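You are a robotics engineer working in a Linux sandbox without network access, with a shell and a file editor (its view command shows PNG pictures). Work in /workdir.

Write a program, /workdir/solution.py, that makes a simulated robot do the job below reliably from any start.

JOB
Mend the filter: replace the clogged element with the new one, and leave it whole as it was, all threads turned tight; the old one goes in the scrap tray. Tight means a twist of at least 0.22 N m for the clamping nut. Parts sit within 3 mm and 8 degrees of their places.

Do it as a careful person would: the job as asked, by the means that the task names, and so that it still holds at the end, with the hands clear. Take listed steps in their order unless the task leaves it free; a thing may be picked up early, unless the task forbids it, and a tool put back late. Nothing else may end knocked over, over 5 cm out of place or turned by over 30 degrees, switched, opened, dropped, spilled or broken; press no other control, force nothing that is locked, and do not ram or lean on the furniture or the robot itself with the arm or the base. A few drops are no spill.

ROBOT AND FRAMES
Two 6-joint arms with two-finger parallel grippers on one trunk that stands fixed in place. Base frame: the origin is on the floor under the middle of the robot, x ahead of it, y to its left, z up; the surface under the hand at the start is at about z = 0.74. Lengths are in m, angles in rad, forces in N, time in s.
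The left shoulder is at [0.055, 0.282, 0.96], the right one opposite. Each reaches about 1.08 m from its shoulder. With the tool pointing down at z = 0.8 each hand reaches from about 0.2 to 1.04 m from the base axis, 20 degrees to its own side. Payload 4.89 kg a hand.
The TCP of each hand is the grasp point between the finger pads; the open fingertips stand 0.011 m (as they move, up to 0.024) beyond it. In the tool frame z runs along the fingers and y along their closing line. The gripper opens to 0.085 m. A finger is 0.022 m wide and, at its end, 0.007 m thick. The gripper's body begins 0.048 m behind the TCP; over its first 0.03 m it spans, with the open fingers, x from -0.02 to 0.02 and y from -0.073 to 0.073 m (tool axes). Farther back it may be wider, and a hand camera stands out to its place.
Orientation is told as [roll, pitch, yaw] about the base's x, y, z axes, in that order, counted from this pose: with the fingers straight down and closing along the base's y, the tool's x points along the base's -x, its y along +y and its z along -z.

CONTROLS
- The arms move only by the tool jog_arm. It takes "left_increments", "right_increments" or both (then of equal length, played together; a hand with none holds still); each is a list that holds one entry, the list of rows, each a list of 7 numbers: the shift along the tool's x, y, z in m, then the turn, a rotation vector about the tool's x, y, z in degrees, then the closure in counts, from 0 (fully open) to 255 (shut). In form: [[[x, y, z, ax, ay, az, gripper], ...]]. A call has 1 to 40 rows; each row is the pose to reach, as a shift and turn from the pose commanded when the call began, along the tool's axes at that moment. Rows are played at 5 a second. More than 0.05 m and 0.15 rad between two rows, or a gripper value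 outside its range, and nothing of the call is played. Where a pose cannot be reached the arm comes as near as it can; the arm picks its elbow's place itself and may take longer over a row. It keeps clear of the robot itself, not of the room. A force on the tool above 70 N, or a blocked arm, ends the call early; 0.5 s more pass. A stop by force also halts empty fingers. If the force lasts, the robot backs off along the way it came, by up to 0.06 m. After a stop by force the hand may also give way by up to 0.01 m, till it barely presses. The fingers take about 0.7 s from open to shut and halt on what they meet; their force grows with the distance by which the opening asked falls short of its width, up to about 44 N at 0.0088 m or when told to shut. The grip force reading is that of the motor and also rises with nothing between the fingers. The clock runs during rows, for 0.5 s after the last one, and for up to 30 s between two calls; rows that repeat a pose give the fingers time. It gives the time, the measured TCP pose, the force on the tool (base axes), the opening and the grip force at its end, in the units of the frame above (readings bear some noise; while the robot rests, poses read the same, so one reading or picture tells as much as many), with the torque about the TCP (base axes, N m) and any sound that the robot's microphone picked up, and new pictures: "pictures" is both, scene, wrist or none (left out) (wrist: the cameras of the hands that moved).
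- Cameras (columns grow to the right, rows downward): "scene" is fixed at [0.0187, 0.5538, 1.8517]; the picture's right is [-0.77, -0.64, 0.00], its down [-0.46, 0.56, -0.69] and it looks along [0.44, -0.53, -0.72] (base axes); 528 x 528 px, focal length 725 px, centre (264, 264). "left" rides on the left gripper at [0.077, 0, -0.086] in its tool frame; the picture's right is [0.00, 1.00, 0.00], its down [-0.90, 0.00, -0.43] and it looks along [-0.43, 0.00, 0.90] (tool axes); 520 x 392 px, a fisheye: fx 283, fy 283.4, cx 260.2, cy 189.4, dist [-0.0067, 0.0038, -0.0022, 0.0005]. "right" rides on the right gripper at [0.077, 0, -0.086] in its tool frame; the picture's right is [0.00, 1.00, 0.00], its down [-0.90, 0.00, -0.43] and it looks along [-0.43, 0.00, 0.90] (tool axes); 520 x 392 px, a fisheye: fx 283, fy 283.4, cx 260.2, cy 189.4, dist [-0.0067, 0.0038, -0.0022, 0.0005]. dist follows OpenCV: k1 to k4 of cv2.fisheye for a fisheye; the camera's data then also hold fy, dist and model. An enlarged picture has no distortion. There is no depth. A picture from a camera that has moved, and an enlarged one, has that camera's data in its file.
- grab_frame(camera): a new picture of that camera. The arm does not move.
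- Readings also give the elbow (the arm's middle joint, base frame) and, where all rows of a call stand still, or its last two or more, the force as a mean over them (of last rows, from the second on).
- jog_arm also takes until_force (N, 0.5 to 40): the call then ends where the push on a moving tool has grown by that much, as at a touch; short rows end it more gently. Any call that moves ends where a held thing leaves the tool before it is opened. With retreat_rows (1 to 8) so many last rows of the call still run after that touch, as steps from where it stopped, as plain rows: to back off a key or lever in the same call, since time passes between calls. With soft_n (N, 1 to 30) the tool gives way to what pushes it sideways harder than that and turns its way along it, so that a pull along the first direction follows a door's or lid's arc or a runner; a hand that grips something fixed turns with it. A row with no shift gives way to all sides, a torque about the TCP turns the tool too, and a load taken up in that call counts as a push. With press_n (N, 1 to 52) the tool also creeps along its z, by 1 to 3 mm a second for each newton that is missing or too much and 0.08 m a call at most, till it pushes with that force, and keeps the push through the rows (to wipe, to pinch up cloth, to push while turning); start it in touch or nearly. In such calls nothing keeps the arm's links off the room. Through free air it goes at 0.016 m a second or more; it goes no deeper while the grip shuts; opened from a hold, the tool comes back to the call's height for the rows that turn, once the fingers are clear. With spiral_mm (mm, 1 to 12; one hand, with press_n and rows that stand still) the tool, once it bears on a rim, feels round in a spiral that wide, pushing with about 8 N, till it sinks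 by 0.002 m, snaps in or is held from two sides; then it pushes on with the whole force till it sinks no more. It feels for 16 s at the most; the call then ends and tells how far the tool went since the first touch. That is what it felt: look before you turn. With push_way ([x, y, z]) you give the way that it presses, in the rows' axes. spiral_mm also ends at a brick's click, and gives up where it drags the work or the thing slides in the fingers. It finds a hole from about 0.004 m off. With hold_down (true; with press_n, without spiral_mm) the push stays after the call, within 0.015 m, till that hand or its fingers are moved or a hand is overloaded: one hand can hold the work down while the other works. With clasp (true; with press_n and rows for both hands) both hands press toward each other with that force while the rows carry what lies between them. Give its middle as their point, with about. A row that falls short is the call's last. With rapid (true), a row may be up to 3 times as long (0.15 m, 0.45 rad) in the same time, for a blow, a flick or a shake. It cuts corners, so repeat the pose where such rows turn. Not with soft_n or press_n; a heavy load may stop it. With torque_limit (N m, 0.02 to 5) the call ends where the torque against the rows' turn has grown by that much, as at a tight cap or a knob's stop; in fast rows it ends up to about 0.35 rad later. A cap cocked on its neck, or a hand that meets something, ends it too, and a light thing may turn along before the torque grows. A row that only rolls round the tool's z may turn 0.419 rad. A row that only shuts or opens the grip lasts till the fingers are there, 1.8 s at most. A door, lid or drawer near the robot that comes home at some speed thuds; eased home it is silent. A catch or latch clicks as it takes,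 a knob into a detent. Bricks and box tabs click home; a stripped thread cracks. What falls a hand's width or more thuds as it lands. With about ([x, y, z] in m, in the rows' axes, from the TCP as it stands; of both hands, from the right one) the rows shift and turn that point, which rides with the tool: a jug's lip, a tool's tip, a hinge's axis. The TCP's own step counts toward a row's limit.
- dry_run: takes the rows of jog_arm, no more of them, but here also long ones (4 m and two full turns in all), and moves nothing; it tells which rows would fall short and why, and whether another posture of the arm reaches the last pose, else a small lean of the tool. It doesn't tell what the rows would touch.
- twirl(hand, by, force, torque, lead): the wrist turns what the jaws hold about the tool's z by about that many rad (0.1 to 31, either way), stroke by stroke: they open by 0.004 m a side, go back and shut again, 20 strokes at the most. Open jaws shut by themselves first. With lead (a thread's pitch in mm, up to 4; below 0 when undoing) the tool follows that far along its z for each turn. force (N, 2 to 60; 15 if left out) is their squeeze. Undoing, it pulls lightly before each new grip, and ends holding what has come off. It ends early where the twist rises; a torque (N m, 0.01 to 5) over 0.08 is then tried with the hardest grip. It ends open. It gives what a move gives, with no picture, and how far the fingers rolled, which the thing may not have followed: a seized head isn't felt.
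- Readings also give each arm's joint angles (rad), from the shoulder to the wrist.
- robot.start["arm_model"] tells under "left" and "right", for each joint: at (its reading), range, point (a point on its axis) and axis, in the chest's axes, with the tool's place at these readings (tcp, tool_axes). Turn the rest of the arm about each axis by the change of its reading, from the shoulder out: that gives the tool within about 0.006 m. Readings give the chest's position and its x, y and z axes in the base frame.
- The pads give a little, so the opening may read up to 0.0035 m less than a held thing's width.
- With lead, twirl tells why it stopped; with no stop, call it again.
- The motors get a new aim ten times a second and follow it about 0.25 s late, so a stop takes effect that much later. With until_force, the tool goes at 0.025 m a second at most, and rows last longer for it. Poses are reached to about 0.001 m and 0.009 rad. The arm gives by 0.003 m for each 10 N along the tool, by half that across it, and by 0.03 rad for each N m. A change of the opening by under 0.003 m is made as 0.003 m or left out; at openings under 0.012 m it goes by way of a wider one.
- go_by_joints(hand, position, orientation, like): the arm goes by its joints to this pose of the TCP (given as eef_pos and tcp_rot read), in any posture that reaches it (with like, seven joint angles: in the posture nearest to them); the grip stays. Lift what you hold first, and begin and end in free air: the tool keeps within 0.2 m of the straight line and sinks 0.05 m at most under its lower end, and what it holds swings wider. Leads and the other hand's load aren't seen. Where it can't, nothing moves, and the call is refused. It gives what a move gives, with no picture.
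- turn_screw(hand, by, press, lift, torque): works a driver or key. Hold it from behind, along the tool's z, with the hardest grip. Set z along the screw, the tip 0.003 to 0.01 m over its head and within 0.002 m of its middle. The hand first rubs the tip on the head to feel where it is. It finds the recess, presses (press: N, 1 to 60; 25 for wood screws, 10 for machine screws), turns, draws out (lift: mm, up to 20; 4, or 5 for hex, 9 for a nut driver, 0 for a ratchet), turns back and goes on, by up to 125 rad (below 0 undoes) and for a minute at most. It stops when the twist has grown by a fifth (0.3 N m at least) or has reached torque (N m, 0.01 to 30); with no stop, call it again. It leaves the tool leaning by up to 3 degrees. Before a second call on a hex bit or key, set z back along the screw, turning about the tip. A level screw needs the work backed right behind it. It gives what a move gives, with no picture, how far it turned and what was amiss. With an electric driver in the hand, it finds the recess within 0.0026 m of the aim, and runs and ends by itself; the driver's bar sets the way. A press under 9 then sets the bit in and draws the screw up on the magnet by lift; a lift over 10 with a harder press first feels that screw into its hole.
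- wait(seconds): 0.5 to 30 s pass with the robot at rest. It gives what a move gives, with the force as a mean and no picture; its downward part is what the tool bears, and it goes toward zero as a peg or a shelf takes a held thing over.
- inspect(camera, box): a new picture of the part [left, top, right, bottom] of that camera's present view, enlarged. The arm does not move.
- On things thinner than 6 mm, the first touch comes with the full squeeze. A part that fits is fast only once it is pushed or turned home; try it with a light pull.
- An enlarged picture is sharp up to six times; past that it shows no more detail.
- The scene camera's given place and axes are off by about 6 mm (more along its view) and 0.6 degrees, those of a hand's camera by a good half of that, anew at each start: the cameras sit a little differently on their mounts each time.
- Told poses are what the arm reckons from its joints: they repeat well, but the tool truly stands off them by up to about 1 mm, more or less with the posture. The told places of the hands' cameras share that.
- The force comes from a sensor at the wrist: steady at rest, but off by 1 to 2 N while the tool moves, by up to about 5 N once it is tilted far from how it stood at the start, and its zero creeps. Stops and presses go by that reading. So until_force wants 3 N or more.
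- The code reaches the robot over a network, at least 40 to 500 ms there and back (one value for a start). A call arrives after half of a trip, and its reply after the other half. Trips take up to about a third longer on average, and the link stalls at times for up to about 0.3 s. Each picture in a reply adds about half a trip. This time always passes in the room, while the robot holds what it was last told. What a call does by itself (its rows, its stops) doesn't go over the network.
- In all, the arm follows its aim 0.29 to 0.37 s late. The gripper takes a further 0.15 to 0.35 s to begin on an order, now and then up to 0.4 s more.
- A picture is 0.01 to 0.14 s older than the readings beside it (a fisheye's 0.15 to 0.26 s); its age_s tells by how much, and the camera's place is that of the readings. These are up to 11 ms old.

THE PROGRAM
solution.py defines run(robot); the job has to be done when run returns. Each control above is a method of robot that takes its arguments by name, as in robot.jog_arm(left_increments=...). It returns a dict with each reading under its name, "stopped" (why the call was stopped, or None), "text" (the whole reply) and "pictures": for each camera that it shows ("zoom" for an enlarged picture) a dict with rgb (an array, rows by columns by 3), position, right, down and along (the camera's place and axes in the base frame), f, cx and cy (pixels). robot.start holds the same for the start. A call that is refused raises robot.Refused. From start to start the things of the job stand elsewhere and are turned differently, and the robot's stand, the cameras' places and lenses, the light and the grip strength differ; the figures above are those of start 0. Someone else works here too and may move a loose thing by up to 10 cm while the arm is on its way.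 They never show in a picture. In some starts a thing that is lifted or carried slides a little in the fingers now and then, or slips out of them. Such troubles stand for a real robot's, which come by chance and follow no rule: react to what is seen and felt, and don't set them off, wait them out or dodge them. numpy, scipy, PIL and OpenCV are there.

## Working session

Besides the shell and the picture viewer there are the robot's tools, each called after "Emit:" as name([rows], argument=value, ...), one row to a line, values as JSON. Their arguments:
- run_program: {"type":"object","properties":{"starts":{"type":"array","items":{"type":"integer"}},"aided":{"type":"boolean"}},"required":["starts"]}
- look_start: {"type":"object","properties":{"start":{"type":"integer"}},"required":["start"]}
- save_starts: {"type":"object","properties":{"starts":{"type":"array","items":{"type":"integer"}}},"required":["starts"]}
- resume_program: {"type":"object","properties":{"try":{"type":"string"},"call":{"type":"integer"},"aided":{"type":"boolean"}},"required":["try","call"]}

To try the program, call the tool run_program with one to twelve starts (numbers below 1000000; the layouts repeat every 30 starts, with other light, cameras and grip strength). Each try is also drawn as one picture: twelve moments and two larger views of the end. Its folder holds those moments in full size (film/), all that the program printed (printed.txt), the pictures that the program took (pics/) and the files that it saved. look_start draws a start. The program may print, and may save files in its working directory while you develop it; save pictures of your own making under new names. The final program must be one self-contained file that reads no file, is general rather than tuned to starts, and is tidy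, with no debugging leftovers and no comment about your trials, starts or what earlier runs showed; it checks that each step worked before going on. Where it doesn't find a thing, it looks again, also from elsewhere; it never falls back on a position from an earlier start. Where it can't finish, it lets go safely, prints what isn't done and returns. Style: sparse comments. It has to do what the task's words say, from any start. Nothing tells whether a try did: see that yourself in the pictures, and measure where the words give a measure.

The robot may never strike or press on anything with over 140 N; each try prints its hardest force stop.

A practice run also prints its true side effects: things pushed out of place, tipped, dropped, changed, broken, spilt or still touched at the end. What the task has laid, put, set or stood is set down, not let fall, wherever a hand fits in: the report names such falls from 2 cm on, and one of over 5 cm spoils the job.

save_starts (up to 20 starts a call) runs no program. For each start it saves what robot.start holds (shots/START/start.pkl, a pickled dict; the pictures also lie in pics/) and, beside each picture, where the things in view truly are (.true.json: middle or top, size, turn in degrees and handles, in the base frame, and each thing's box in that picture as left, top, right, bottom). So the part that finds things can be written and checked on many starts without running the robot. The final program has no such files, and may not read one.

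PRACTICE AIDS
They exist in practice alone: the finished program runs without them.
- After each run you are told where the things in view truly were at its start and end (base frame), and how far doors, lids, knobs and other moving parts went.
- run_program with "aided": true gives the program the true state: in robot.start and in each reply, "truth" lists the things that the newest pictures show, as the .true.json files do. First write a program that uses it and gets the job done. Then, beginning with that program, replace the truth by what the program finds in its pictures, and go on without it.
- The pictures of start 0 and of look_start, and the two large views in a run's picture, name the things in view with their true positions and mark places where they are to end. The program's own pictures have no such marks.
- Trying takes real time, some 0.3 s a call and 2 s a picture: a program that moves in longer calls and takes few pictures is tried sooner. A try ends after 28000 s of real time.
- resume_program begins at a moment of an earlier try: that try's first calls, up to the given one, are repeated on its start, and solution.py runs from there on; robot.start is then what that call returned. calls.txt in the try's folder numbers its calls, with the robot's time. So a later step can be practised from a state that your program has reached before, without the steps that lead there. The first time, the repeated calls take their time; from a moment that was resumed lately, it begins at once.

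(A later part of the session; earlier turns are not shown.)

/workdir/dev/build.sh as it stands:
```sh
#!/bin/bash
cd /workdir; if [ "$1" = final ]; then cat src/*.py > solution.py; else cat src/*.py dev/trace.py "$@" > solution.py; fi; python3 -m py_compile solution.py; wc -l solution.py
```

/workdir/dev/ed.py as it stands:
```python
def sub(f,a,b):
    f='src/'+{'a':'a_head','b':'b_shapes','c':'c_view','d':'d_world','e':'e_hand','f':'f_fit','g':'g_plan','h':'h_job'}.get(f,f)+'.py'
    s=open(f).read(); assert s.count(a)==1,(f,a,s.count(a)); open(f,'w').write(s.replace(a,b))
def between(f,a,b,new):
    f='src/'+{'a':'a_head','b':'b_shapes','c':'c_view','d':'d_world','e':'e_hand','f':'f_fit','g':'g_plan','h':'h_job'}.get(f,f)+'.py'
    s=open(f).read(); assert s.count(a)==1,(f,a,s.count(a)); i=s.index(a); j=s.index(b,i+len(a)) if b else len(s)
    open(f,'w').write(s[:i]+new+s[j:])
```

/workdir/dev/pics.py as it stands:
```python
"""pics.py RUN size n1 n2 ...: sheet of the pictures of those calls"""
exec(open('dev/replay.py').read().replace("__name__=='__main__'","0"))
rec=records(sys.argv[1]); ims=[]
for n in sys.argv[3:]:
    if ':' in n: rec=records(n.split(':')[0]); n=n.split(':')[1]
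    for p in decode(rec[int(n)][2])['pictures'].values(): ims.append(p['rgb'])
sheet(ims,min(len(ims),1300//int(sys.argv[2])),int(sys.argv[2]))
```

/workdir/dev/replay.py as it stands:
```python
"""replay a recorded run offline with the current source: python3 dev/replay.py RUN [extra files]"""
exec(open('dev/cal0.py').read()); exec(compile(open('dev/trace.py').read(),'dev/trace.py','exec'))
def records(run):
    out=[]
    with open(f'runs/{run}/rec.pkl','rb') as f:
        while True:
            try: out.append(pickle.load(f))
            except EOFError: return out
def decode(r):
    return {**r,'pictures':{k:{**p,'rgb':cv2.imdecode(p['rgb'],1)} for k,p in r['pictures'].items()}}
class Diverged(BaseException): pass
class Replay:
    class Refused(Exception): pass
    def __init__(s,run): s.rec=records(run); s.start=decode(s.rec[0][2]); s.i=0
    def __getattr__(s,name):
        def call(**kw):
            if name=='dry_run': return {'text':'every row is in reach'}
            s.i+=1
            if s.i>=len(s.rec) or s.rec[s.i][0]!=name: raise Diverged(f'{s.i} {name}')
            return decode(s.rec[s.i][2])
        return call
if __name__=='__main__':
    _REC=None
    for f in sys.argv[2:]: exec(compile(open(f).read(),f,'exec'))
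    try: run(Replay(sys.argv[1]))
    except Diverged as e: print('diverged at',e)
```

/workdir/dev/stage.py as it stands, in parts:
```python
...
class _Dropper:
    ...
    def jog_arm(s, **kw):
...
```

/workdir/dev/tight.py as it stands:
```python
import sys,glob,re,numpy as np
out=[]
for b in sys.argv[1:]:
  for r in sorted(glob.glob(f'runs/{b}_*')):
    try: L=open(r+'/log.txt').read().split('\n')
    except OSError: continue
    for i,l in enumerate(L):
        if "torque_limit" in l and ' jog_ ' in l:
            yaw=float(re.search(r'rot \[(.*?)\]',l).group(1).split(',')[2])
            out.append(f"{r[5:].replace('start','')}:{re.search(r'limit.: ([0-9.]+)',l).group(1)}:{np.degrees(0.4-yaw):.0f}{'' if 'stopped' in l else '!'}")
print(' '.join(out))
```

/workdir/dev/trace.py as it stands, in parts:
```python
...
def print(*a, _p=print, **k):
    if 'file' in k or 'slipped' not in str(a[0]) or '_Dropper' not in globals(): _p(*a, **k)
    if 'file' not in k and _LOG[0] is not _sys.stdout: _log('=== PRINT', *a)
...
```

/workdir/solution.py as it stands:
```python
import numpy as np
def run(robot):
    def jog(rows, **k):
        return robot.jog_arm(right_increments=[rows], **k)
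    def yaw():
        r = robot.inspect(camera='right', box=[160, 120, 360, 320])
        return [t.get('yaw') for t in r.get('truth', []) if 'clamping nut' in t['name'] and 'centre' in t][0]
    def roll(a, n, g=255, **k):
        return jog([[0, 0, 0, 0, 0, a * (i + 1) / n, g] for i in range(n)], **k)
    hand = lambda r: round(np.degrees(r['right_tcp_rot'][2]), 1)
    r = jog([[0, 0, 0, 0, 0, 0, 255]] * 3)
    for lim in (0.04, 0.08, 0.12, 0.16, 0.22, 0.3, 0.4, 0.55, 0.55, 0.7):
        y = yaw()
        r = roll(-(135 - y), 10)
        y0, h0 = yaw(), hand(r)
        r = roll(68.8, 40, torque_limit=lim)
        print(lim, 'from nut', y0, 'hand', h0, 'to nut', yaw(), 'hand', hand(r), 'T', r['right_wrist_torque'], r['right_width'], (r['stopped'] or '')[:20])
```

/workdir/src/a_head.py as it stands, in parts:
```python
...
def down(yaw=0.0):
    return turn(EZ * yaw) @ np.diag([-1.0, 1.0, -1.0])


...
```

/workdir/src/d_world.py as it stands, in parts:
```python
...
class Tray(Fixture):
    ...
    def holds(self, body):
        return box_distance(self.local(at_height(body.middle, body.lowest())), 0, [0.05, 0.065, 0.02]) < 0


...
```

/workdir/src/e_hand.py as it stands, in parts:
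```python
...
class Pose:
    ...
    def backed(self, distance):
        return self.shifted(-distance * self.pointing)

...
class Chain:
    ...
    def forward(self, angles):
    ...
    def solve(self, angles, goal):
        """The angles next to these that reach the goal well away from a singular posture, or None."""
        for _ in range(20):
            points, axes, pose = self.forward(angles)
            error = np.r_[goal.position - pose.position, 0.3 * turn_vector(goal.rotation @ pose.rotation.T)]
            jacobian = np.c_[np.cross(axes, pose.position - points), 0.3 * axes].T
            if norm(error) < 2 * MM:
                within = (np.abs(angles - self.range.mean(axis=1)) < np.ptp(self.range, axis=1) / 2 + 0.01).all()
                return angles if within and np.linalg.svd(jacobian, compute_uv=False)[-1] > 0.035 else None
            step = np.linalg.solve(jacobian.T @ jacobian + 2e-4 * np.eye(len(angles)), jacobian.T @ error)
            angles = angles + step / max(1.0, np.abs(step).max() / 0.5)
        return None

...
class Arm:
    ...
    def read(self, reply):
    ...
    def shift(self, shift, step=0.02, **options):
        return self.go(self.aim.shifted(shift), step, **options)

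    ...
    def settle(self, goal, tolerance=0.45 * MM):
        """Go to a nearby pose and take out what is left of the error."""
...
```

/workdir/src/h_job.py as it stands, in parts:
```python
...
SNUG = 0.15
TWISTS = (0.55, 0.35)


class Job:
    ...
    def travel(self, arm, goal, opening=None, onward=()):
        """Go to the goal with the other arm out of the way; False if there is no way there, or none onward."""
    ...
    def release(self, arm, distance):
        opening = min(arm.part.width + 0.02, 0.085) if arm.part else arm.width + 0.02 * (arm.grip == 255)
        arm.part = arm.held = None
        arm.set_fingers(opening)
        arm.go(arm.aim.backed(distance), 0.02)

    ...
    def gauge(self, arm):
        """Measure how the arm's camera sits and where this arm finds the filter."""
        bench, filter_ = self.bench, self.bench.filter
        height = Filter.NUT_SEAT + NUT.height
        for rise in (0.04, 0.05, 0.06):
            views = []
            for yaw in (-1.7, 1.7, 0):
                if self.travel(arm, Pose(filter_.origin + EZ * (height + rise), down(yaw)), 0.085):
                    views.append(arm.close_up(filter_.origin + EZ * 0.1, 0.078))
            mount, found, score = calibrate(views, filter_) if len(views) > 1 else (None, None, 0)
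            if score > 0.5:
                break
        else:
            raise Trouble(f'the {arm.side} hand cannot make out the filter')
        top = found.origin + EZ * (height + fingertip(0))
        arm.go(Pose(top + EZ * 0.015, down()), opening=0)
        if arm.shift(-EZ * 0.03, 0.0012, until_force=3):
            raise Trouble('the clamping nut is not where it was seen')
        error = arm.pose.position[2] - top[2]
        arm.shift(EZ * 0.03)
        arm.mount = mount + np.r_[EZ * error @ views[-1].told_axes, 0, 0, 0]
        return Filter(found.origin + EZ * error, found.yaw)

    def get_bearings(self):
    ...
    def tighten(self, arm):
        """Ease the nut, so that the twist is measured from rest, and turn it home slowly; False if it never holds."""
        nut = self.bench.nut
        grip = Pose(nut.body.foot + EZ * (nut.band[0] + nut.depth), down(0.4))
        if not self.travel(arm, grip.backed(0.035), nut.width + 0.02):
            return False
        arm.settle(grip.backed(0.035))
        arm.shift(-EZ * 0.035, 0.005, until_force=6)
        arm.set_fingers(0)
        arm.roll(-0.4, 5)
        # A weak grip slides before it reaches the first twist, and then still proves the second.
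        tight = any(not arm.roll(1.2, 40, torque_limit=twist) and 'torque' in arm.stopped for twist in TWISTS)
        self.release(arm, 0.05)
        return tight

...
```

```bash
cd /workdir && cat > /tmp/e5.py <<'EOF'
import sys; sys.path.insert(0, 'dev')
from ed import *
sub('h', "TWISTS = (0.55, 0.35)\n", "TIGHT = 0.22\n")
between('h', "        arm.roll(-0.4, 5)\n", "        self.release(arm, 0.05)", """        arm.roll(-0.7, 8)
        tight = not arm.roll(1.4, 40, torque_limit=TIGHT) and 'torque' in arm.stopped
        if tight:
            # The reading chatters under more load, so the margin goes by angle.
            arm.roll(0.35, 10, torque_limit=0.8)
""")
sub('h', '''"""Ease the nut, so that the twist is measured from rest, and turn it home slowly; False if it never holds."""''',
 '''"""Ease the nut, so that the twist is measured from free running, and turn it home; False if it never holds."""''')
EOF
python3 /tmp/e5.py; cat > dev/probe_nut.py <<'EOF'


def _main(robot):
    job = Job(robot); job.get_bearings(); arm = job.right; nut = job.bench.nut
    def yaw():
        r = robot.inspect(camera='right', box=[160, 120, 360, 320])
        return int([t.get('yaw') for t in r.get('truth', []) if 'clamping nut' in t['name'] and 'centre' in t][0])
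    out = []
    roll = Arm.roll
    def roll2(s, a, n, **k):
        r = roll(s, a, n, **k); out.append(f"{k.get('torque_limit', 'ease')}:{yaw()}{'' if r else 's'}"); return r
    Arm.roll = roll2
    grip = Pose(nut.body.foot + EZ * (nut.band[0] + nut.depth), down(0.4))
    job.travel(arm, grip.backed(0.035), nut.width + 0.02); arm.settle(grip.backed(0.035)); arm.shift(-EZ * 0.035, 0.005, until_force=6)
    f = robot.jog_arm(right_increments=[[[0, 0, 0, 0, 0, 0, 255]] * 4])['right_finger_force']; arm.grip = 255
    arm.roll(-0.9, 9); arm.roll(1.4, 40, torque_limit=0.1); job.release(arm, 0.05)
    ok = job.tighten(arm); out.append(f'end:{yaw()}')
    print('grip', f, ok, *out)
EOF
dev/build.sh dev/probe_nut.py
```

```text
1647 solution.py
```

Emit:
run_program(starts=[0,3,7,10,13,118,210,220], aided=true)

```text
start 0: the program ran to its end; ended at 125 s after 62 calls; force stops 0; side effects: none; picture: runs/038_start0/film.png
truly, at the start (base frame, m): new element middle [0.669, 0.113, 0.772], turned 125.0 degrees; filter cover middle [0.595, -0.01, 0.829], turned -90.0 degrees; sealing washer middle [0.595, -0.01, 0.88], turned -90.0 degrees; clamping nut middle [0.595, -0.01, 0.897], turned -90.0 degrees; scrap tray top [0.625, -0.25, 0.744], turned -90.0 degrees; scrap tray middle [0.625, -0.25, 0.757], turned -90.0 degrees
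truly, at the end (base frame, m): new element middle [0.669, 0.113, 0.772], turned 125.0 degrees; filter cover middle [0.595, -0.01, 0.829], turned -90.0 degrees; sealing washer middle [0.595, -0.01, 0.88], turned -90.0 degrees; clamping nut middle [0.595, -0.01, 0.897], turned -110.0 degrees; scrap tray top [0.625, -0.25, 0.744], turned -90.0 degrees; leaflet middle [0.865, -0.084, 0.873], turned -86.0 degrees; scrap tray middle [0.625, -0.25, 0.757], turned -90.0 degrees; round coil middle [0.555, 0.579, 0.758], turned -90.0 degrees
grip 43.7 True ease:-38 0.1:-87s ease:-46 0.22:-97s 0.8:-110 end:-110

start 3: the program ran to its end; ended at 128 s after 62 calls; force stops 0; side effects: none; picture: runs/038_start3/film.png
truly, at the start (base frame, m): new element middle [0.631, 0.174, 0.772], turned -177.0 degrees; filter cover middle [0.695, 0.04, 0.829], turned -90.0 degrees; clamping nut middle [0.695, 0.04, 0.897], turned -90.0 degrees; scrap tray top [0.725, -0.2, 0.744], turned -90.0 degrees
truly, at the end (base frame, m): new element middle [0.631, 0.174, 0.772], turned -177.0 degrees; filter cover middle [0.695, 0.04, 0.829], turned -90.0 degrees; clamping nut middle [0.695, 0.04, 0.897], turned -111.0 degrees; scrap tray top [0.725, -0.2, 0.744], turned -90.0 degrees; leaflet middle [0.958, 0.07, 0.873], turned -84.0 degrees; scrap tray middle [0.725, -0.2, 0.757], turned -90.0 degrees
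grip 31.4 True ease:-38 0.1:-86s ease:-46 0.22:-98s 0.8:-111 end:-111

start 7: the program ran to its end; ended at 130 s after 62 calls; force stops 0; side effects: none; picture: runs/038_start7/film.png
truly, at the start (base frame, m): new element middle [0.558, 0.29, 0.772], turned -129.0 degrees; filter cover middle [0.645, -0.01, 0.829], turned -90.0 degrees; sealing washer middle [0.645, -0.01, 0.88], turned -90.0 degrees; clamping nut middle [0.645, -0.01, 0.897], turned -90.0 degrees; scrap tray top [0.675, -0.25, 0.744], turned -90.0 degrees
truly, at the end (base frame, m): new element middle [0.558, 0.29, 0.772], turned -129.0 degrees; filter cover middle [0.645, -0.01, 0.829], turned -90.0 degrees; sealing washer middle [0.645, -0.01, 0.88], turned -90.0 degrees; clamping nut middle [0.645, -0.01, 0.897], turned -110.0 degrees; scrap tray top [0.675, -0.25, 0.744], turned -90.0 degrees; leaflet middle [0.9, -0.068, 0.873], turned -85.0 degrees; scrap tray middle [0.675, -0.25, 0.757], turned -90.0 degrees; round coil middle [0.605, 0.579, 0.758], turned -90.0 degrees
grip 32.9 True ease:-38 0.1:-86s ease:-46 0.22:-97s 0.8:-110 end:-110

start 10: the program ran to its end; ended at 121 s after 62 calls; force stops 0; side effects: none; picture: runs/038_start10/film.png
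truly, at the start (base frame, m): new element middle [0.755, 0.26, 0.772], turned 31.0 degrees; filter cover middle [0.645, 0.04, 0.829], turned -90.0 degrees; sealing washer middle [0.645, 0.04, 0.88], turned -90.0 degrees; clamping nut middle [0.645, 0.04, 0.897], turned -90.0 degrees; scrap tray top [0.675, -0.2, 0.744], turned -90.0 degrees; scrap tray middle [0.675, -0.2, 0.757], turned -90.0 degrees; leaflet middle [0.881, -0.021, 0.873], turned -90.0 degrees
truly, at the end (base frame, m): new element middle [0.755, 0.26, 0.772], turned 31.0 degrees; filter cover middle [0.645, 0.04, 0.829], turned -90.0 degrees; sealing washer middle [0.645, 0.04, 0.88], turned -90.0 degrees; clamping nut middle [0.645, 0.04, 0.897], turned -112.0 degrees; scrap tray top [0.675, -0.2, 0.744], turned -90.0 degrees; leaflet middle [0.881, -0.021, 0.873], turned -90.0 degrees; scrap tray middle [0.675, -0.2, 0.757], turned -90.0 degrees
grip 28.7 True ease:-38 0.1:-85s ease:-45 0.22:-98s 0.8:-112 end:-112

start 13: the program ran to its end; ended at 123 s after 63 calls; force stops 0; side effects: none; picture: runs/038_start13/film.png
truly, at the start (base frame, m): new element middle [0.507, 0.002, 0.772], turned 17.0 degrees; filter cover middle [0.595, 0.04, 0.829], turned -90.0 degrees; sealing washer middle [0.595, 0.04, 0.88], turned -90.0 degrees; clamping nut middle [0.595, 0.04, 0.897], turned -90.0 degrees; scrap tray top [0.625, -0.2, 0.744], turned -90.0 degrees; scrap tray middle [0.625, -0.2, 0.757], turned -90.0 degrees
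truly, at the end (base frame, m): new element middle [0.507, 0.002, 0.772], turned 17.0 degrees; filter cover middle [0.595, 0.04, 0.829], turned -90.0 degrees; clamping nut middle [0.595, 0.04, 0.897], turned -111.0 degrees; scrap tray top [0.625, -0.2, 0.744], turned -90.0 degrees; leaflet middle [0.854, 0.085, 0.873], turned -90.0 degrees; scrap tray middle [0.625, -0.2, 0.757], turned -90.0 degrees; round coil middle [0.555, 0.629, 0.758], turned -90.0 degrees
grip 32.7 True ease:-39 0.1:-86s ease:-45 0.22:-98s 0.8:-111 end:-111

start 118: the program ran to its end; ended at 122 s after 64 calls; force stops 0; side effects: none; picture: runs/038_start118/film.png
truly, at the start (base frame, m): new element middle [0.642, 0.204, 0.772], turned 1.0 degrees; filter cover middle [0.595, 0.04, 0.829], turned -90.0 degrees; sealing washer middle [0.595, 0.04, 0.88], turned -90.0 degrees; clamping nut middle [0.595, 0.04, 0.897], turned -90.0 degrees; scrap tray top [0.625, -0.2, 0.744], turned -90.0 degrees; scrap tray middle [0.625, -0.2, 0.757], turned -90.0 degrees; leaflet middle [0.851, 0.015, 0.873], turned -90.0 degrees
truly, at the end (base frame, m): new element middle [0.642, 0.204, 0.772], turned 1.0 degrees; filter cover middle [0.595, 0.04, 0.829], turned -90.0 degrees; sealing washer middle [0.595, 0.04, 0.88], turned -90.0 degrees; clamping nut middle [0.595, 0.04, 0.897], turned -113.0 degrees; scrap tray top [0.625, -0.2, 0.744], turned -90.0 degrees; leaflet middle [0.851, 0.015, 0.873], turned -90.0 degrees; scrap tray middle [0.625, -0.2, 0.757], turned -90.0 degrees; round coil middle [0.555, 0.629, 0.758], turned -90.0 degrees
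grip 31.5 True ease:-39 0.1:-83s ease:-43 0.22:-98s 0.8:-113 end:-113

start 210: the program ran to its end; ended at 126 s after 62 calls; force stops 0; side effects: none; picture: runs/038_start210/film.png
truly, at the start (base frame, m): new element middle [0.669, 0.113, 0.772], turned 125.0 degrees; filter cover middle [0.595, -0.01, 0.829], turned -90.0 degrees; sealing washer middle [0.595, -0.01, 0.88], turned -90.0 degrees; clamping nut middle [0.595, -0.01, 0.897], turned -90.0 degrees; scrap tray top [0.625, -0.25, 0.744], turned -90.0 degrees; scrap tray middle [0.625, -0.25, 0.757], turned -90.0 degrees
truly, at the end (base frame, m): new element middle [0.669, 0.113, 0.772], turned 125.0 degrees; filter cover middle [0.595, -0.01, 0.829], turned -90.0 degrees; sealing washer middle [0.595, -0.01, 0.88], turned -90.0 degrees; clamping nut middle [0.595, -0.01, 0.897], turned -112.0 degrees; scrap tray top [0.625, -0.25, 0.744], turned -90.0 degrees; leaflet middle [0.865, -0.084, 0.873], turned -86.0 degrees; scrap tray middle [0.625, -0.25, 0.757], turned -90.0 degrees; round coil middle [0.555, 0.579, 0.758], turned -90.0 degrees
grip 28.0 True ease:-38 0.1:-85s ease:-44 0.22:-97s 0.8:-112 end:-112

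start 220: the program ran to its end; ended at 117 s after 62 calls; force stops 0; side effects: none; picture: runs/038_start220/film.png
truly, at the start (base frame, m): new element middle [0.755, 0.26, 0.772], turned 31.0 degrees; filter cover middle [0.645, 0.04, 0.829], turned -90.0 degrees; sealing washer middle [0.645, 0.04, 0.88], turned -90.0 degrees; clamping nut middle [0.645, 0.04, 0.897], turned -90.0 degrees; scrap tray top [0.675, -0.2, 0.744], turned -90.0 degrees; scrap tray middle [0.675, -0.2, 0.757], turned -90.0 degrees
truly, at the end (base frame, m): new element middle [0.755, 0.26, 0.772], turned 31.0 degrees; filter cover middle [0.645, 0.04, 0.829], turned -90.0 degrees; clamping nut middle [0.645, 0.04, 0.897], turned -112.0 degrees; scrap tray top [0.675, -0.2, 0.744], turned -90.0 degrees; leaflet middle [0.881, -0.021, 0.873], turned -90.0 degrees; scrap tray middle [0.675, -0.2, 0.757], turned -90.0 degrees
grip 44.9 True ease:-39 0.1:-86s ease:-46 0.22:-97s 0.8:-112 end:-112
```

```bash
cd /workdir && sed -i 's/arm.roll(0.35, 10, torque_limit=0.8)/arm.roll(0.45, 13, torque_limit=0.8)/' src/h_job.py && dev/build.sh
```

```text
1629 solution.py
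```

Emit:
run_program(starts=[236,237,238,239,240,241,242,243,244,245,246,247])

```text
start 236: the program ran to its end; ended at 858 s after 285 calls; force stops 0; side effects: none; picture: runs/039_start236/film.png
truly, at the start (base frame, m): new element middle [0.555, 0.249, 0.772], turned 10.0 degrees; filter cover middle [0.595, 0.04, 0.829], turned -90.0 degrees; sealing washer middle [0.595, 0.04, 0.88], turned -90.0 degrees; clamping nut middle [0.595, 0.04, 0.897], turned -90.0 degrees; scrap tray top [0.625, -0.2, 0.744], turned -90.0 degrees; scrap tray middle [0.625, -0.2, 0.757], turned -90.0 degrees; leaflet middle [0.836, 0.054, 0.873], turned -99.0 degrees
truly, at the end (base frame, m): new element middle [0.595, 0.04, 0.82], turned 10.0 degrees; filter cover middle [0.595, 0.04, 0.829], turned -93.0 degrees; sealing washer middle [0.595, 0.04, 0.88], turned -80.0 degrees; clamping nut middle [0.595, 0.04, 0.897], turned -121.0 degrees; clogged element middle [0.626, -0.2, 0.776], turned -93.0 degrees; scrap tray top [0.625, -0.2, 0.744], turned -90.0 degrees; round coil middle [0.555, 0.629, 0.758], turned -90.0 degrees; scrap tray middle [0.625, -0.2, 0.757], turned -90.0 degrees
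The filter is mended.

start 237: the program ran to its end; ended at 858 s after 288 calls; force stops 0; side effects: none; picture: runs/039_start237/film.png
truly, at the start (base frame, m): new element middle [0.551, 0.203, 0.772], turned -85.0 degrees; filter cover middle [0.595, -0.06, 0.829], turned -90.0 degrees; sealing washer middle [0.595, -0.06, 0.88], turned -90.0 degrees; clamping nut middle [0.595, -0.06, 0.897], turned -90.0 degrees; scrap tray top [0.625, -0.3, 0.744], turned -90.0 degrees; scrap tray middle [0.625, -0.3, 0.757], turned -90.0 degrees
truly, at the end (base frame, m): new element middle [0.595, -0.059, 0.82], turned -85.0 degrees; filter cover middle [0.594, -0.06, 0.829], turned -94.0 degrees; sealing washer middle [0.595, -0.06, 0.88], turned -103.0 degrees; clamping nut middle [0.595, -0.06, 0.897], turned -122.0 degrees; clogged element middle [0.626, -0.299, 0.776], turned -102.0 degrees; scrap tray top [0.625, -0.3, 0.744], turned -90.0 degrees; round coil middle [0.555, 0.529, 0.758], turned -90.0 degrees; scrap tray middle [0.625, -0.3, 0.757], turned -90.0 degrees
The filter is mended.

start 238: the program ran to its end; ended at 914 s after 278 calls; force stops 0; side effects: none; picture: runs/039_start238/film.png
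truly, at the start (base frame, m): new element middle [0.642, 0.204, 0.772], turned 1.0 degrees; filter cover middle [0.595, 0.04, 0.829], turned -90.0 degrees; clamping nut middle [0.595, 0.04, 0.897], turned -90.0 degrees; scrap tray top [0.625, -0.2, 0.744], turned -90.0 degrees; scrap tray middle [0.625, -0.2, 0.757], turned -90.0 degrees
truly, at the end (base frame, m): new element middle [0.595, 0.04, 0.82], turned 1.0 degrees; filter cover middle [0.595, 0.04, 0.829], turned -99.0 degrees; sealing washer middle [0.595, 0.04, 0.88], turned -88.0 degrees; clamping nut middle [0.595, 0.04, 0.897], turned -124.0 degrees; clogged element middle [0.627, -0.201, 0.776], turned -90.0 degrees; scrap tray top [0.625, -0.2, 0.744], turned -90.0 degrees; round coil middle [0.555, 0.629, 0.758], turned -90.0 degrees; scrap tray middle [0.625, -0.2, 0.757], turned -90.0 degrees
The filter is mended.

start 239: the program ran to its end; ended at 951 s after 360 calls; force stops 0; side effects: none; picture: runs/039_start239/film.png
truly, at the start (base frame, m): new element middle [0.655, 0.182, 0.772], turned -55.0 degrees; filter cover middle [0.595, 0.04, 0.829], turned -90.0 degrees; sealing washer middle [0.595, 0.04, 0.88], turned -90.0 degrees; clamping nut middle [0.595, 0.04, 0.897], turned -90.0 degrees; scrap tray top [0.625, -0.2, 0.744], turned -90.0 degrees; scrap tray middle [0.625, -0.2, 0.757], turned -90.0 degrees
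truly, at the end (base frame, m): new element middle [0.594, 0.04, 0.82], turned 53.0 degrees; element retainer middle [0.595, 0.04, 0.857], turned -89.0 degrees; filter cover middle [0.595, 0.04, 0.829], turned -99.0 degrees; sealing washer middle [0.595, 0.041, 0.88], turned -85.0 degrees; clamping nut middle [0.595, 0.04, 0.897], turned 53.0 degrees; clogged element middle [0.626, -0.199, 0.776], turned -82.0 degrees; scrap tray top [0.625, -0.2, 0.744], turned -90.0 degrees; round coil middle [0.555, 0.629, 0.758], turned -90.0 degrees; scrap tray middle [0.625, -0.2, 0.757], turned -90.0 degrees
Trying again: the new element slipped out of the fingers.
The filter is mended.

start 240: the program ran to its end; ended at 872 s after 276 calls; force stops 0; side effects: none; picture: runs/039_start240/film.png
truly, at the start (base frame, m): new element middle [0.669, 0.113, 0.772], turned 125.0 degrees; filter cover middle [0.595, -0.01, 0.829], turned -90.0 degrees; sealing washer middle [0.595, -0.01, 0.88], turned -90.0 degrees; clamping nut middle [0.595, -0.01, 0.897], turned -90.0 degrees; scrap tray top [0.625, -0.25, 0.744], turned -90.0 degrees; scrap tray middle [0.625, -0.25, 0.757], turned -90.0 degrees
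truly, at the end (base frame, m): new element middle [0.596, -0.01, 0.82], turned 126.0 degrees; filter cover middle [0.595, -0.01, 0.829], turned -86.0 degrees; sealing washer middle [0.595, -0.01, 0.88], turned -96.0 degrees; clamping nut middle [0.595, -0.01, 0.897], turned 65.0 degrees; clogged element middle [0.628, -0.253, 0.776], turned -85.0 degrees; scrap tray top [0.625, -0.25, 0.744], turned -90.0 degrees; round coil middle [0.555, 0.579, 0.758], turned -90.0 degrees; scrap tray middle [0.625, -0.25, 0.757], turned -90.0 degrees
The filter is mended.

start 241: the program ran to its end; ended at 899 s after 285 calls; force stops 0; side effects: none; picture: runs/039_start241/film.png
truly, at the start (base frame, m): new element middle [0.523, 0.095, 0.772], turned 150.0 degrees; filter cover middle [0.595, 0.04, 0.829], turned -90.0 degrees; sealing washer middle [0.595, 0.04, 0.88], turned -90.0 degrees; clamping nut middle [0.595, 0.04, 0.897], turned -90.0 degrees; scrap tray top [0.625, -0.2, 0.744], turned -90.0 degrees; scrap tray middle [0.625, -0.2, 0.757], turned -90.0 degrees; leaflet middle [0.779, 0.124, 0.873], turned -83.0 degrees
truly, at the end (base frame, m): new element middle [0.595, 0.04, 0.82], turned 149.0 degrees; filter cover middle [0.595, 0.04, 0.829], turned -100.0 degrees; sealing washer middle [0.595, 0.04, 0.88], turned -88.0 degrees; clamping nut middle [0.595, 0.04, 0.897], turned 63.0 degrees; clogged element middle [0.626, -0.202, 0.776], turned -91.0 degrees; scrap tray top [0.625, -0.2, 0.744], turned -90.0 degrees; round coil middle [0.555, 0.629, 0.758], turned -90.0 degrees; scrap tray middle [0.625, -0.2, 0.757], turned -90.0 degrees
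The filter is mended.

start 242: the program ran to its end; ended at 865 s after 284 calls; force stops 0; side effects: none; picture: runs/039_start242/film.png
truly, at the start (base frame, m): new element middle [0.678, 0.203, 0.772], turned 61.0 degrees; filter cover middle [0.645, 0.04, 0.829], turned -90.0 degrees; sealing washer middle [0.645, 0.04, 0.88], turned -90.0 degrees; clamping nut middle [0.645, 0.04, 0.897], turned -90.0 degrees; scrap tray top [0.675, -0.2, 0.744], turned -90.0 degrees; scrap tray middle [0.675, -0.2, 0.757], turned -90.0 degrees; round coil middle [0.605, 0.629, 0.758], turned -90.0 degrees
truly, at the end (base frame, m): new element middle [0.645, 0.04, 0.82], turned 61.0 degrees; filter cover middle [0.645, 0.04, 0.829], turned -82.0 degrees; sealing washer middle [0.645, 0.04, 0.88], turned -88.0 degrees; clamping nut middle [0.645, 0.04, 0.897], turned -114.0 degrees; clogged element middle [0.675, -0.201, 0.776], turned -90.0 degrees; scrap tray top [0.675, -0.2, 0.744], turned -90.0 degrees
The filter is mended.

start 243: the program ran to its end; ended at 847 s after 295 calls; force stops 0; side effects: none; picture: runs/039_start243/film.png
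truly, at the start (base frame, m): new element middle [0.631, 0.174, 0.772], turned -177.0 degrees; filter cover middle [0.695, 0.04, 0.829], turned -90.0 degrees; sealing washer middle [0.695, 0.04, 0.88], turned -90.0 degrees; clamping nut middle [0.695, 0.04, 0.897], turned -90.0 degrees; scrap tray top [0.725, -0.2, 0.744], turned -90.0 degrees
truly, at the end (base frame, m): new element middle [0.695, 0.04, 0.82], turned -177.0 degrees; filter cover middle [0.695, 0.04, 0.829], turned -88.0 degrees; sealing washer middle [0.695, 0.04, 0.88], turned -85.0 degrees; clamping nut middle [0.695, 0.04, 0.897], turned -113.0 degrees; clogged element middle [0.727, -0.201, 0.776], turned -92.0 degrees; scrap tray top [0.725, -0.2, 0.744], turned -90.0 degrees
The filter is mended.

start 244: the program ran to its end; ended at 829 s after 283 calls; force stops 0; side effects: none; picture: runs/039_start244/film.png
truly, at the start (base frame, m): new element middle [0.653, 0.169, 0.772], turned 126.0 degrees; filter cover middle [0.595, 0.04, 0.829], turned -90.0 degrees; sealing washer middle [0.595, 0.04, 0.88], turned -90.0 degrees; clamping nut middle [0.595, 0.04, 0.897], turned -90.0 degrees; scrap tray top [0.625, -0.2, 0.744], turned -90.0 degrees
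truly, at the end (base frame, m): new element middle [0.595, 0.04, 0.82], turned 126.0 degrees; filter cover middle [0.595, 0.04, 0.829], turned -83.0 degrees; sealing washer middle [0.596, 0.04, 0.88], turned -90.0 degrees; clamping nut middle [0.595, 0.04, 0.897], turned -125.0 degrees; clogged element middle [0.626, -0.2, 0.776], turned -94.0 degrees; scrap tray top [0.625, -0.2, 0.744], turned -90.0 degrees; round coil middle [0.555, 0.629, 0.758], turned -90.0 degrees; scrap tray middle [0.625, -0.2, 0.757], turned -90.0 degrees
The filter is mended.

start 245: the program ran to its end; ended at 887 s after 291 calls; force stops 0; side effects: none; picture: runs/039_start245/film.png
truly, at the start (base frame, m): new element middle [0.608, 0.128, 0.772], turned 128.0 degrees; filter cover middle [0.645, -0.01, 0.829], turned -90.0 degrees; sealing washer middle [0.645, -0.01, 0.88], turned -90.0 degrees; clamping nut middle [0.645, -0.01, 0.897], turned -90.0 degrees; scrap tray top [0.675, -0.25, 0.744], turned -90.0 degrees; scrap tray middle [0.675, -0.25, 0.757], turned -90.0 degrees
truly, at the end (base frame, m): new element middle [0.645, -0.01, 0.82], turned 128.0 degrees; filter cover middle [0.645, -0.01, 0.829], turned -97.0 degrees; sealing washer middle [0.645, -0.01, 0.88], turned -81.0 degrees; clamping nut middle [0.645, -0.01, 0.897], turned -112.0 degrees; clogged element middle [0.676, -0.252, 0.776], turned -90.0 degrees; scrap tray top [0.675, -0.25, 0.744], turned -90.0 degrees; round coil middle [0.605, 0.579, 0.758], turned -90.0 degrees
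The filter is mended.

start 246: the program ran to its end; ended at 907 s after 293 calls; force stops 0; side effects: none; picture: runs/039_start246/film.png
truly, at the start (base frame, m): new element middle [0.774, 0.294, 0.772], turned -109.0 degrees; filter cover middle [0.695, 0.04, 0.829], turned -90.0 degrees; sealing washer middle [0.695, 0.04, 0.88], turned -90.0 degrees; clamping nut middle [0.695, 0.04, 0.897], turned -90.0 degrees; scrap tray top [0.725, -0.2, 0.744], turned -90.0 degrees; scrap tray middle [0.725, -0.2, 0.757], turned -90.0 degrees
truly, at the end (base frame, m): new element middle [0.695, 0.04, 0.82], turned -109.0 degrees; filter cover middle [0.695, 0.04, 0.829], turned -93.0 degrees; sealing washer middle [0.694, 0.04, 0.88], turned -97.0 degrees; clamping nut middle [0.695, 0.04, 0.897], turned -106.0 degrees; clogged element middle [0.726, -0.198, 0.776], turned -102.0 degrees; scrap tray top [0.725, -0.2, 0.744], turned -90.0 degrees
The filter is mended.

start 247: the program ran to its end; ended at 864 s after 278 calls; force stops 0; side effects: none; picture: runs/039_start247/film.png
truly, at the start (base frame, m): new element middle [0.558, 0.29, 0.772], turned -129.0 degrees; filter cover middle [0.645, -0.01, 0.829], turned -90.0 degrees; sealing washer middle [0.645, -0.01, 0.88], turned -90.0 degrees; clamping nut middle [0.645, -0.01, 0.897], turned -90.0 degrees; scrap tray top [0.675, -0.25, 0.744], turned -90.0 degrees; scrap tray middle [0.675, -0.25, 0.757], turned -90.0 degrees
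truly, at the end (base frame, m): new element middle [0.645, -0.01, 0.82], turned -129.0 degrees; filter cover middle [0.645, -0.01, 0.829], turned -82.0 degrees; sealing washer middle [0.645, -0.01, 0.88], turned -89.0 degrees; clamping nut middle [0.645, -0.01, 0.897], turned -122.0 degrees; clogged element middle [0.676, -0.252, 0.776], turned -92.0 degrees; scrap tray top [0.675, -0.25, 0.744], turned -90.0 degrees; round coil middle [0.605, 0.579, 0.758], turned -90.0 degrees
The filter is mended.
```

```bash
cd /workdir && python3 dev/tight.py 039 | fold -w 200; for r in 032_start27 032_start2 033_start9; do grep -B1 'fit sealing washer.*TRUE' runs/$r/log.txt | grep -A1 inspect | grep -v '^--' | paste - - | sed -E "s/^ *([0-9]+) inspect.*mid=\[([^]]*)\].*tilt ([0-9]+).*/$r:\1 t\3/" | tr '\n' ' '; echo; done;  for r in 032_start23 032_start20; do grep -B1 'fit new element.*TRUE' runs/$r/log.txt | grep -A1 inspect | grep -v '^--' | paste - - | sed -E "s/^ *([0-9]+) inspect.*mid=\[([^]]*)\].*tilt ([0-9]+).*/$r:\1 t\3/" | tr '\n' ' '; echo; done; ls pics shots | head -20
```

```text
039_236:0.22:-2 039_236:0.8:23! 039_237:0.22:-6 039_237:0.8:19! 039_238:0.22:1 039_238:0.8:25! 039_239:0.22:2 039_239:0.8:27! 039_240:0.22:-4 039_240:0.8:20! 039_241:0.22:-8 039_241:0.8:17! 039_242:0.
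22:-2 039_242:0.8:23! 039_243:0.22:-13 039_243:0.8:12! 039_244:0.22:1 039_244:0.8:26! 039_245:0.22:1 039_245:0.8:25! 039_246:0.22:-3 039_246:0.8:22! 039_247:0.22:-2 039_247:0.8:22!
032_start27:124 t0 032_start27:151 t90 032_start27:157 t90 032_start27:160 t90 032_start27:168 t1 032_start27:173 t0 032_start27:175 t0 032_start27:181 t0 032_start27:186 t0 032_start27:274 t0 032_start27:357 t0 032_start27:383 t180 032_start27:389 t180 032_start27:391 t180 032_start27:401 t180 032_start27:411 t180 032_start27:422 t180 032_start27:433 t180 032_start27:438 t180 032_start27:440 t180 032_start27:446 t179 032_start27:451 t180 
032_start2:57 t0 032_start2:83 t180 032_start2:89 t180 032_start2:91 t180 032_start2:98 t180 032_start2:103 t180 032_start2:212 t180 032_start2:291 t180 032_start2:311 t180 032_start2:339 t180 032_start2:345 t180 032_start2:347 t180 032_start2:353 t180 032_start2:359 t180 
033_start9:111 t0 033_start9:137 t0 033_start9:143 t0 033_start9:145 t0 033_start9:151 t0 033_start9:156 t0 033_start9:225 t0 033_start9:295 t0 033_start9:361 t0 033_start9:423 t0 033_start9:477 t0 033_start9:513 t0 033_start9:541 t0 033_start9:547 t0 033_start9:549 t0 033_start9:556 t0 033_start9:565 t0 
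032_start23:31 t0 032_start23:59 t0 032_start23:130 t0 032_start23:205 t0 032_start23:259 t0 032_start23:369 t0 032_start23:425 t0 032_start23:451 t90 032_start23:458 t90 032_start23:480 t90 032_start23:487 t2 032_start23:492 t0 032_start23:494 t0 032_start23:501 t0 032_start23:510 t0 
032_start20:31 t0 032_start20:59 t0 032_start20:64 t0 032_start20:142 t0 032_start20:215 t0 032_start20:275 t0 032_start20:303 t90 032_start20:309 t90 032_start20:330 t90 032_start20:337 t179 032_start20:342 t180 032_start20:344 t180 032_start20:352 t180 032_start20:358 t180 
pics:

shots:
0
1
10
11
12
13
14
15
16
17
18
19
2
20
21
22
23
```

```bash
cd /workdir && python3 dev/pics.py 032_start27 320 175 391 160 032_start20:330 032_start20:59 032_start20:342 032_start20:303 032_start20:309 2>&1 | tail -1
```

```text
(no output)
```

View /workdir/dev/m.png

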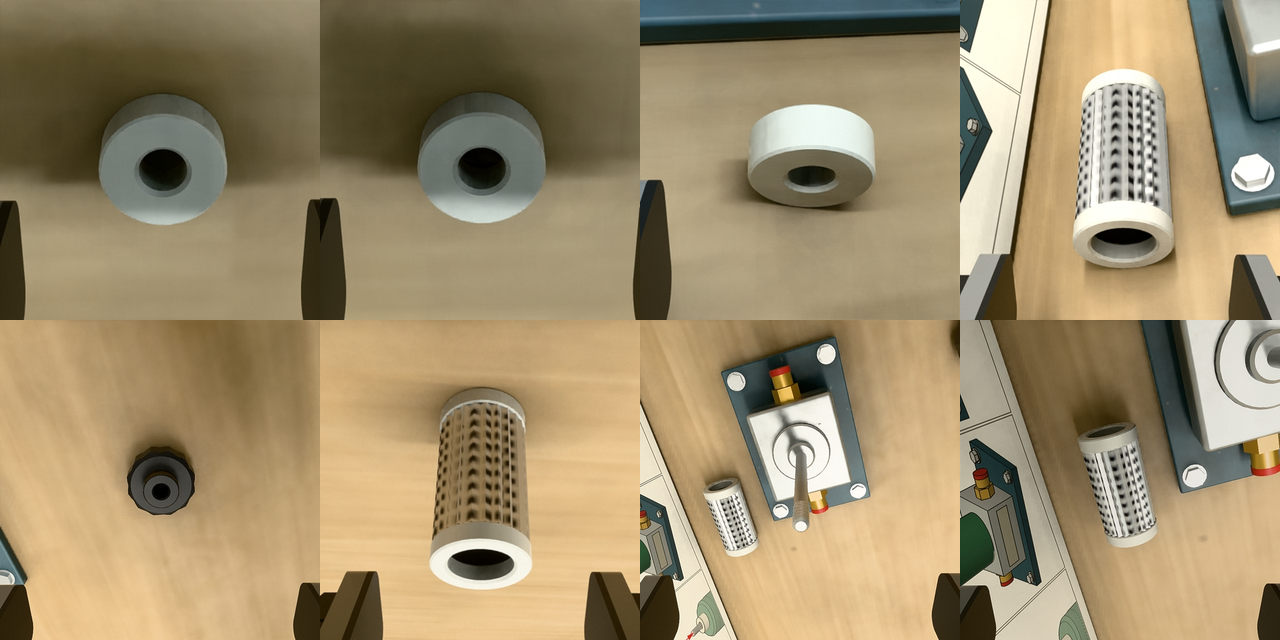

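```bash
cd /workdir && dev/build.sh final && python3 - <<'EOF'
import ast,re,collections
s=open('solution.py').read(); t=ast.parse(s)
words=collections.Counter(re.findall(r'[A-Za-z_]\w*',s))
for n in ast.walk(t):
    names=[]
    if isinstance(n,(ast.FunctionDef,ast.ClassDef)): names=[n.name]
    elif isinstance(n,ast.Name) and isinstance(n.ctx,ast.Store): names=[n.id]
    elif isinstance(n,ast.Attribute) and isinstance(n.ctx,ast.Store): names=[n.attr]
    elif isinstance(n,ast.arg): names=[n.arg]
    for k in names:
        if words[k]<2: print('unused',k,n.lineno)
for f in ast.walk(t):
    if isinstance(f,ast.FunctionDef):
        st={n.id for n in ast.walk(f) if isinstance(n,ast.Name) and isinstance(n.ctx,ast.Store)}|{a.arg for a in f.args.args}
        ld={n.id for n in ast.walk(f) if isinstance(n,ast.Name) and isinstance(n.ctx,ast.Load)}
        if st-ld-{'_','self','cls'}: print(f.name,'never read',st-ld-{'_','self','cls'})
print('docstrings',s.count('"""')//2,'comments',len(re.findall(r'#',s)),'functions',len(re.findall(r'def ',s)))
print([i+1 for i,l in enumerate(s.split('\n')) if len(l)>120 or l!=l.rstrip()])
print([m.start() for m in re.finditer(r'\n\n\n\n',s)], re.findall(r'.*\n.*\n# -------.*',s))
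EOF
grep -n '#' solution.py; grep -n -i 'truth\|open(\|pickle\|trial\|debug' solution.py
```

```text
1547 solution.py
unused run 1536
links never read {'axes'}
gauge never read {'bench'}
docstrings 81 comments 14 functions 165
[]
[] ['\n\n# ---------------------------------------------------------------- geometry', '\n\n# ---------------------------------------------------------------- shapes', '\n\n# ---------------------------------------------------------------- pictures', '\n\n# ---------------------------------------------------------------- the things on the table', '\n\n# ---------------------------------------------------------------- the arms', '\n\n# ---------------------------------------------------------------- measuring', '\n\n# ---------------------------------------------------------------- planning', '\n\n# ---------------------------------------------------------------- the job']
24:# ---------------------------------------------------------------- geometry
98:# ---------------------------------------------------------------- shapes
198:# ---------------------------------------------------------------- pictures
338:# ---------------------------------------------------------------- the things on the table
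518:# ---------------------------------------------------------------- the arms
738:# ---------------------------------------------------------------- measuring
863:# ---------------------------------------------------------------- planning
1029:# ---------------------------------------------------------------- the job
1044:    # ---- moving
1075:    # ---- looking
1275:    # ---- handling
1411:    # ---- the nut
1447:            # The reading chatters under more load, so the margin goes by angle.
1452:    # ---- the steps
```

```bash
cd /workdir && cat > /tmp/e6.py <<'EOF'
import sys; sys.path.insert(0, 'dev')
from ed import *
sub('h', "        bench, filter_ = self.bench, self.bench.filter\n        height =", "        filter_ = self.bench.filter\n        height =")
sub('e', "        points, axes, pose = self.forward(angles)\n        line =", "        points, _, pose = self.forward(angles)\n        line =")
sub('e', "the arms\n\n\ndef fingertip", "the arms\n\ndef fingertip")
EOF
python3 /tmp/e6.py && dev/build.sh final && cp -r src old/src_1050 && md5sum solution.py
```

```text
1546 solution.py
740eb348449f72334d45fa240069c632  solution.py
```

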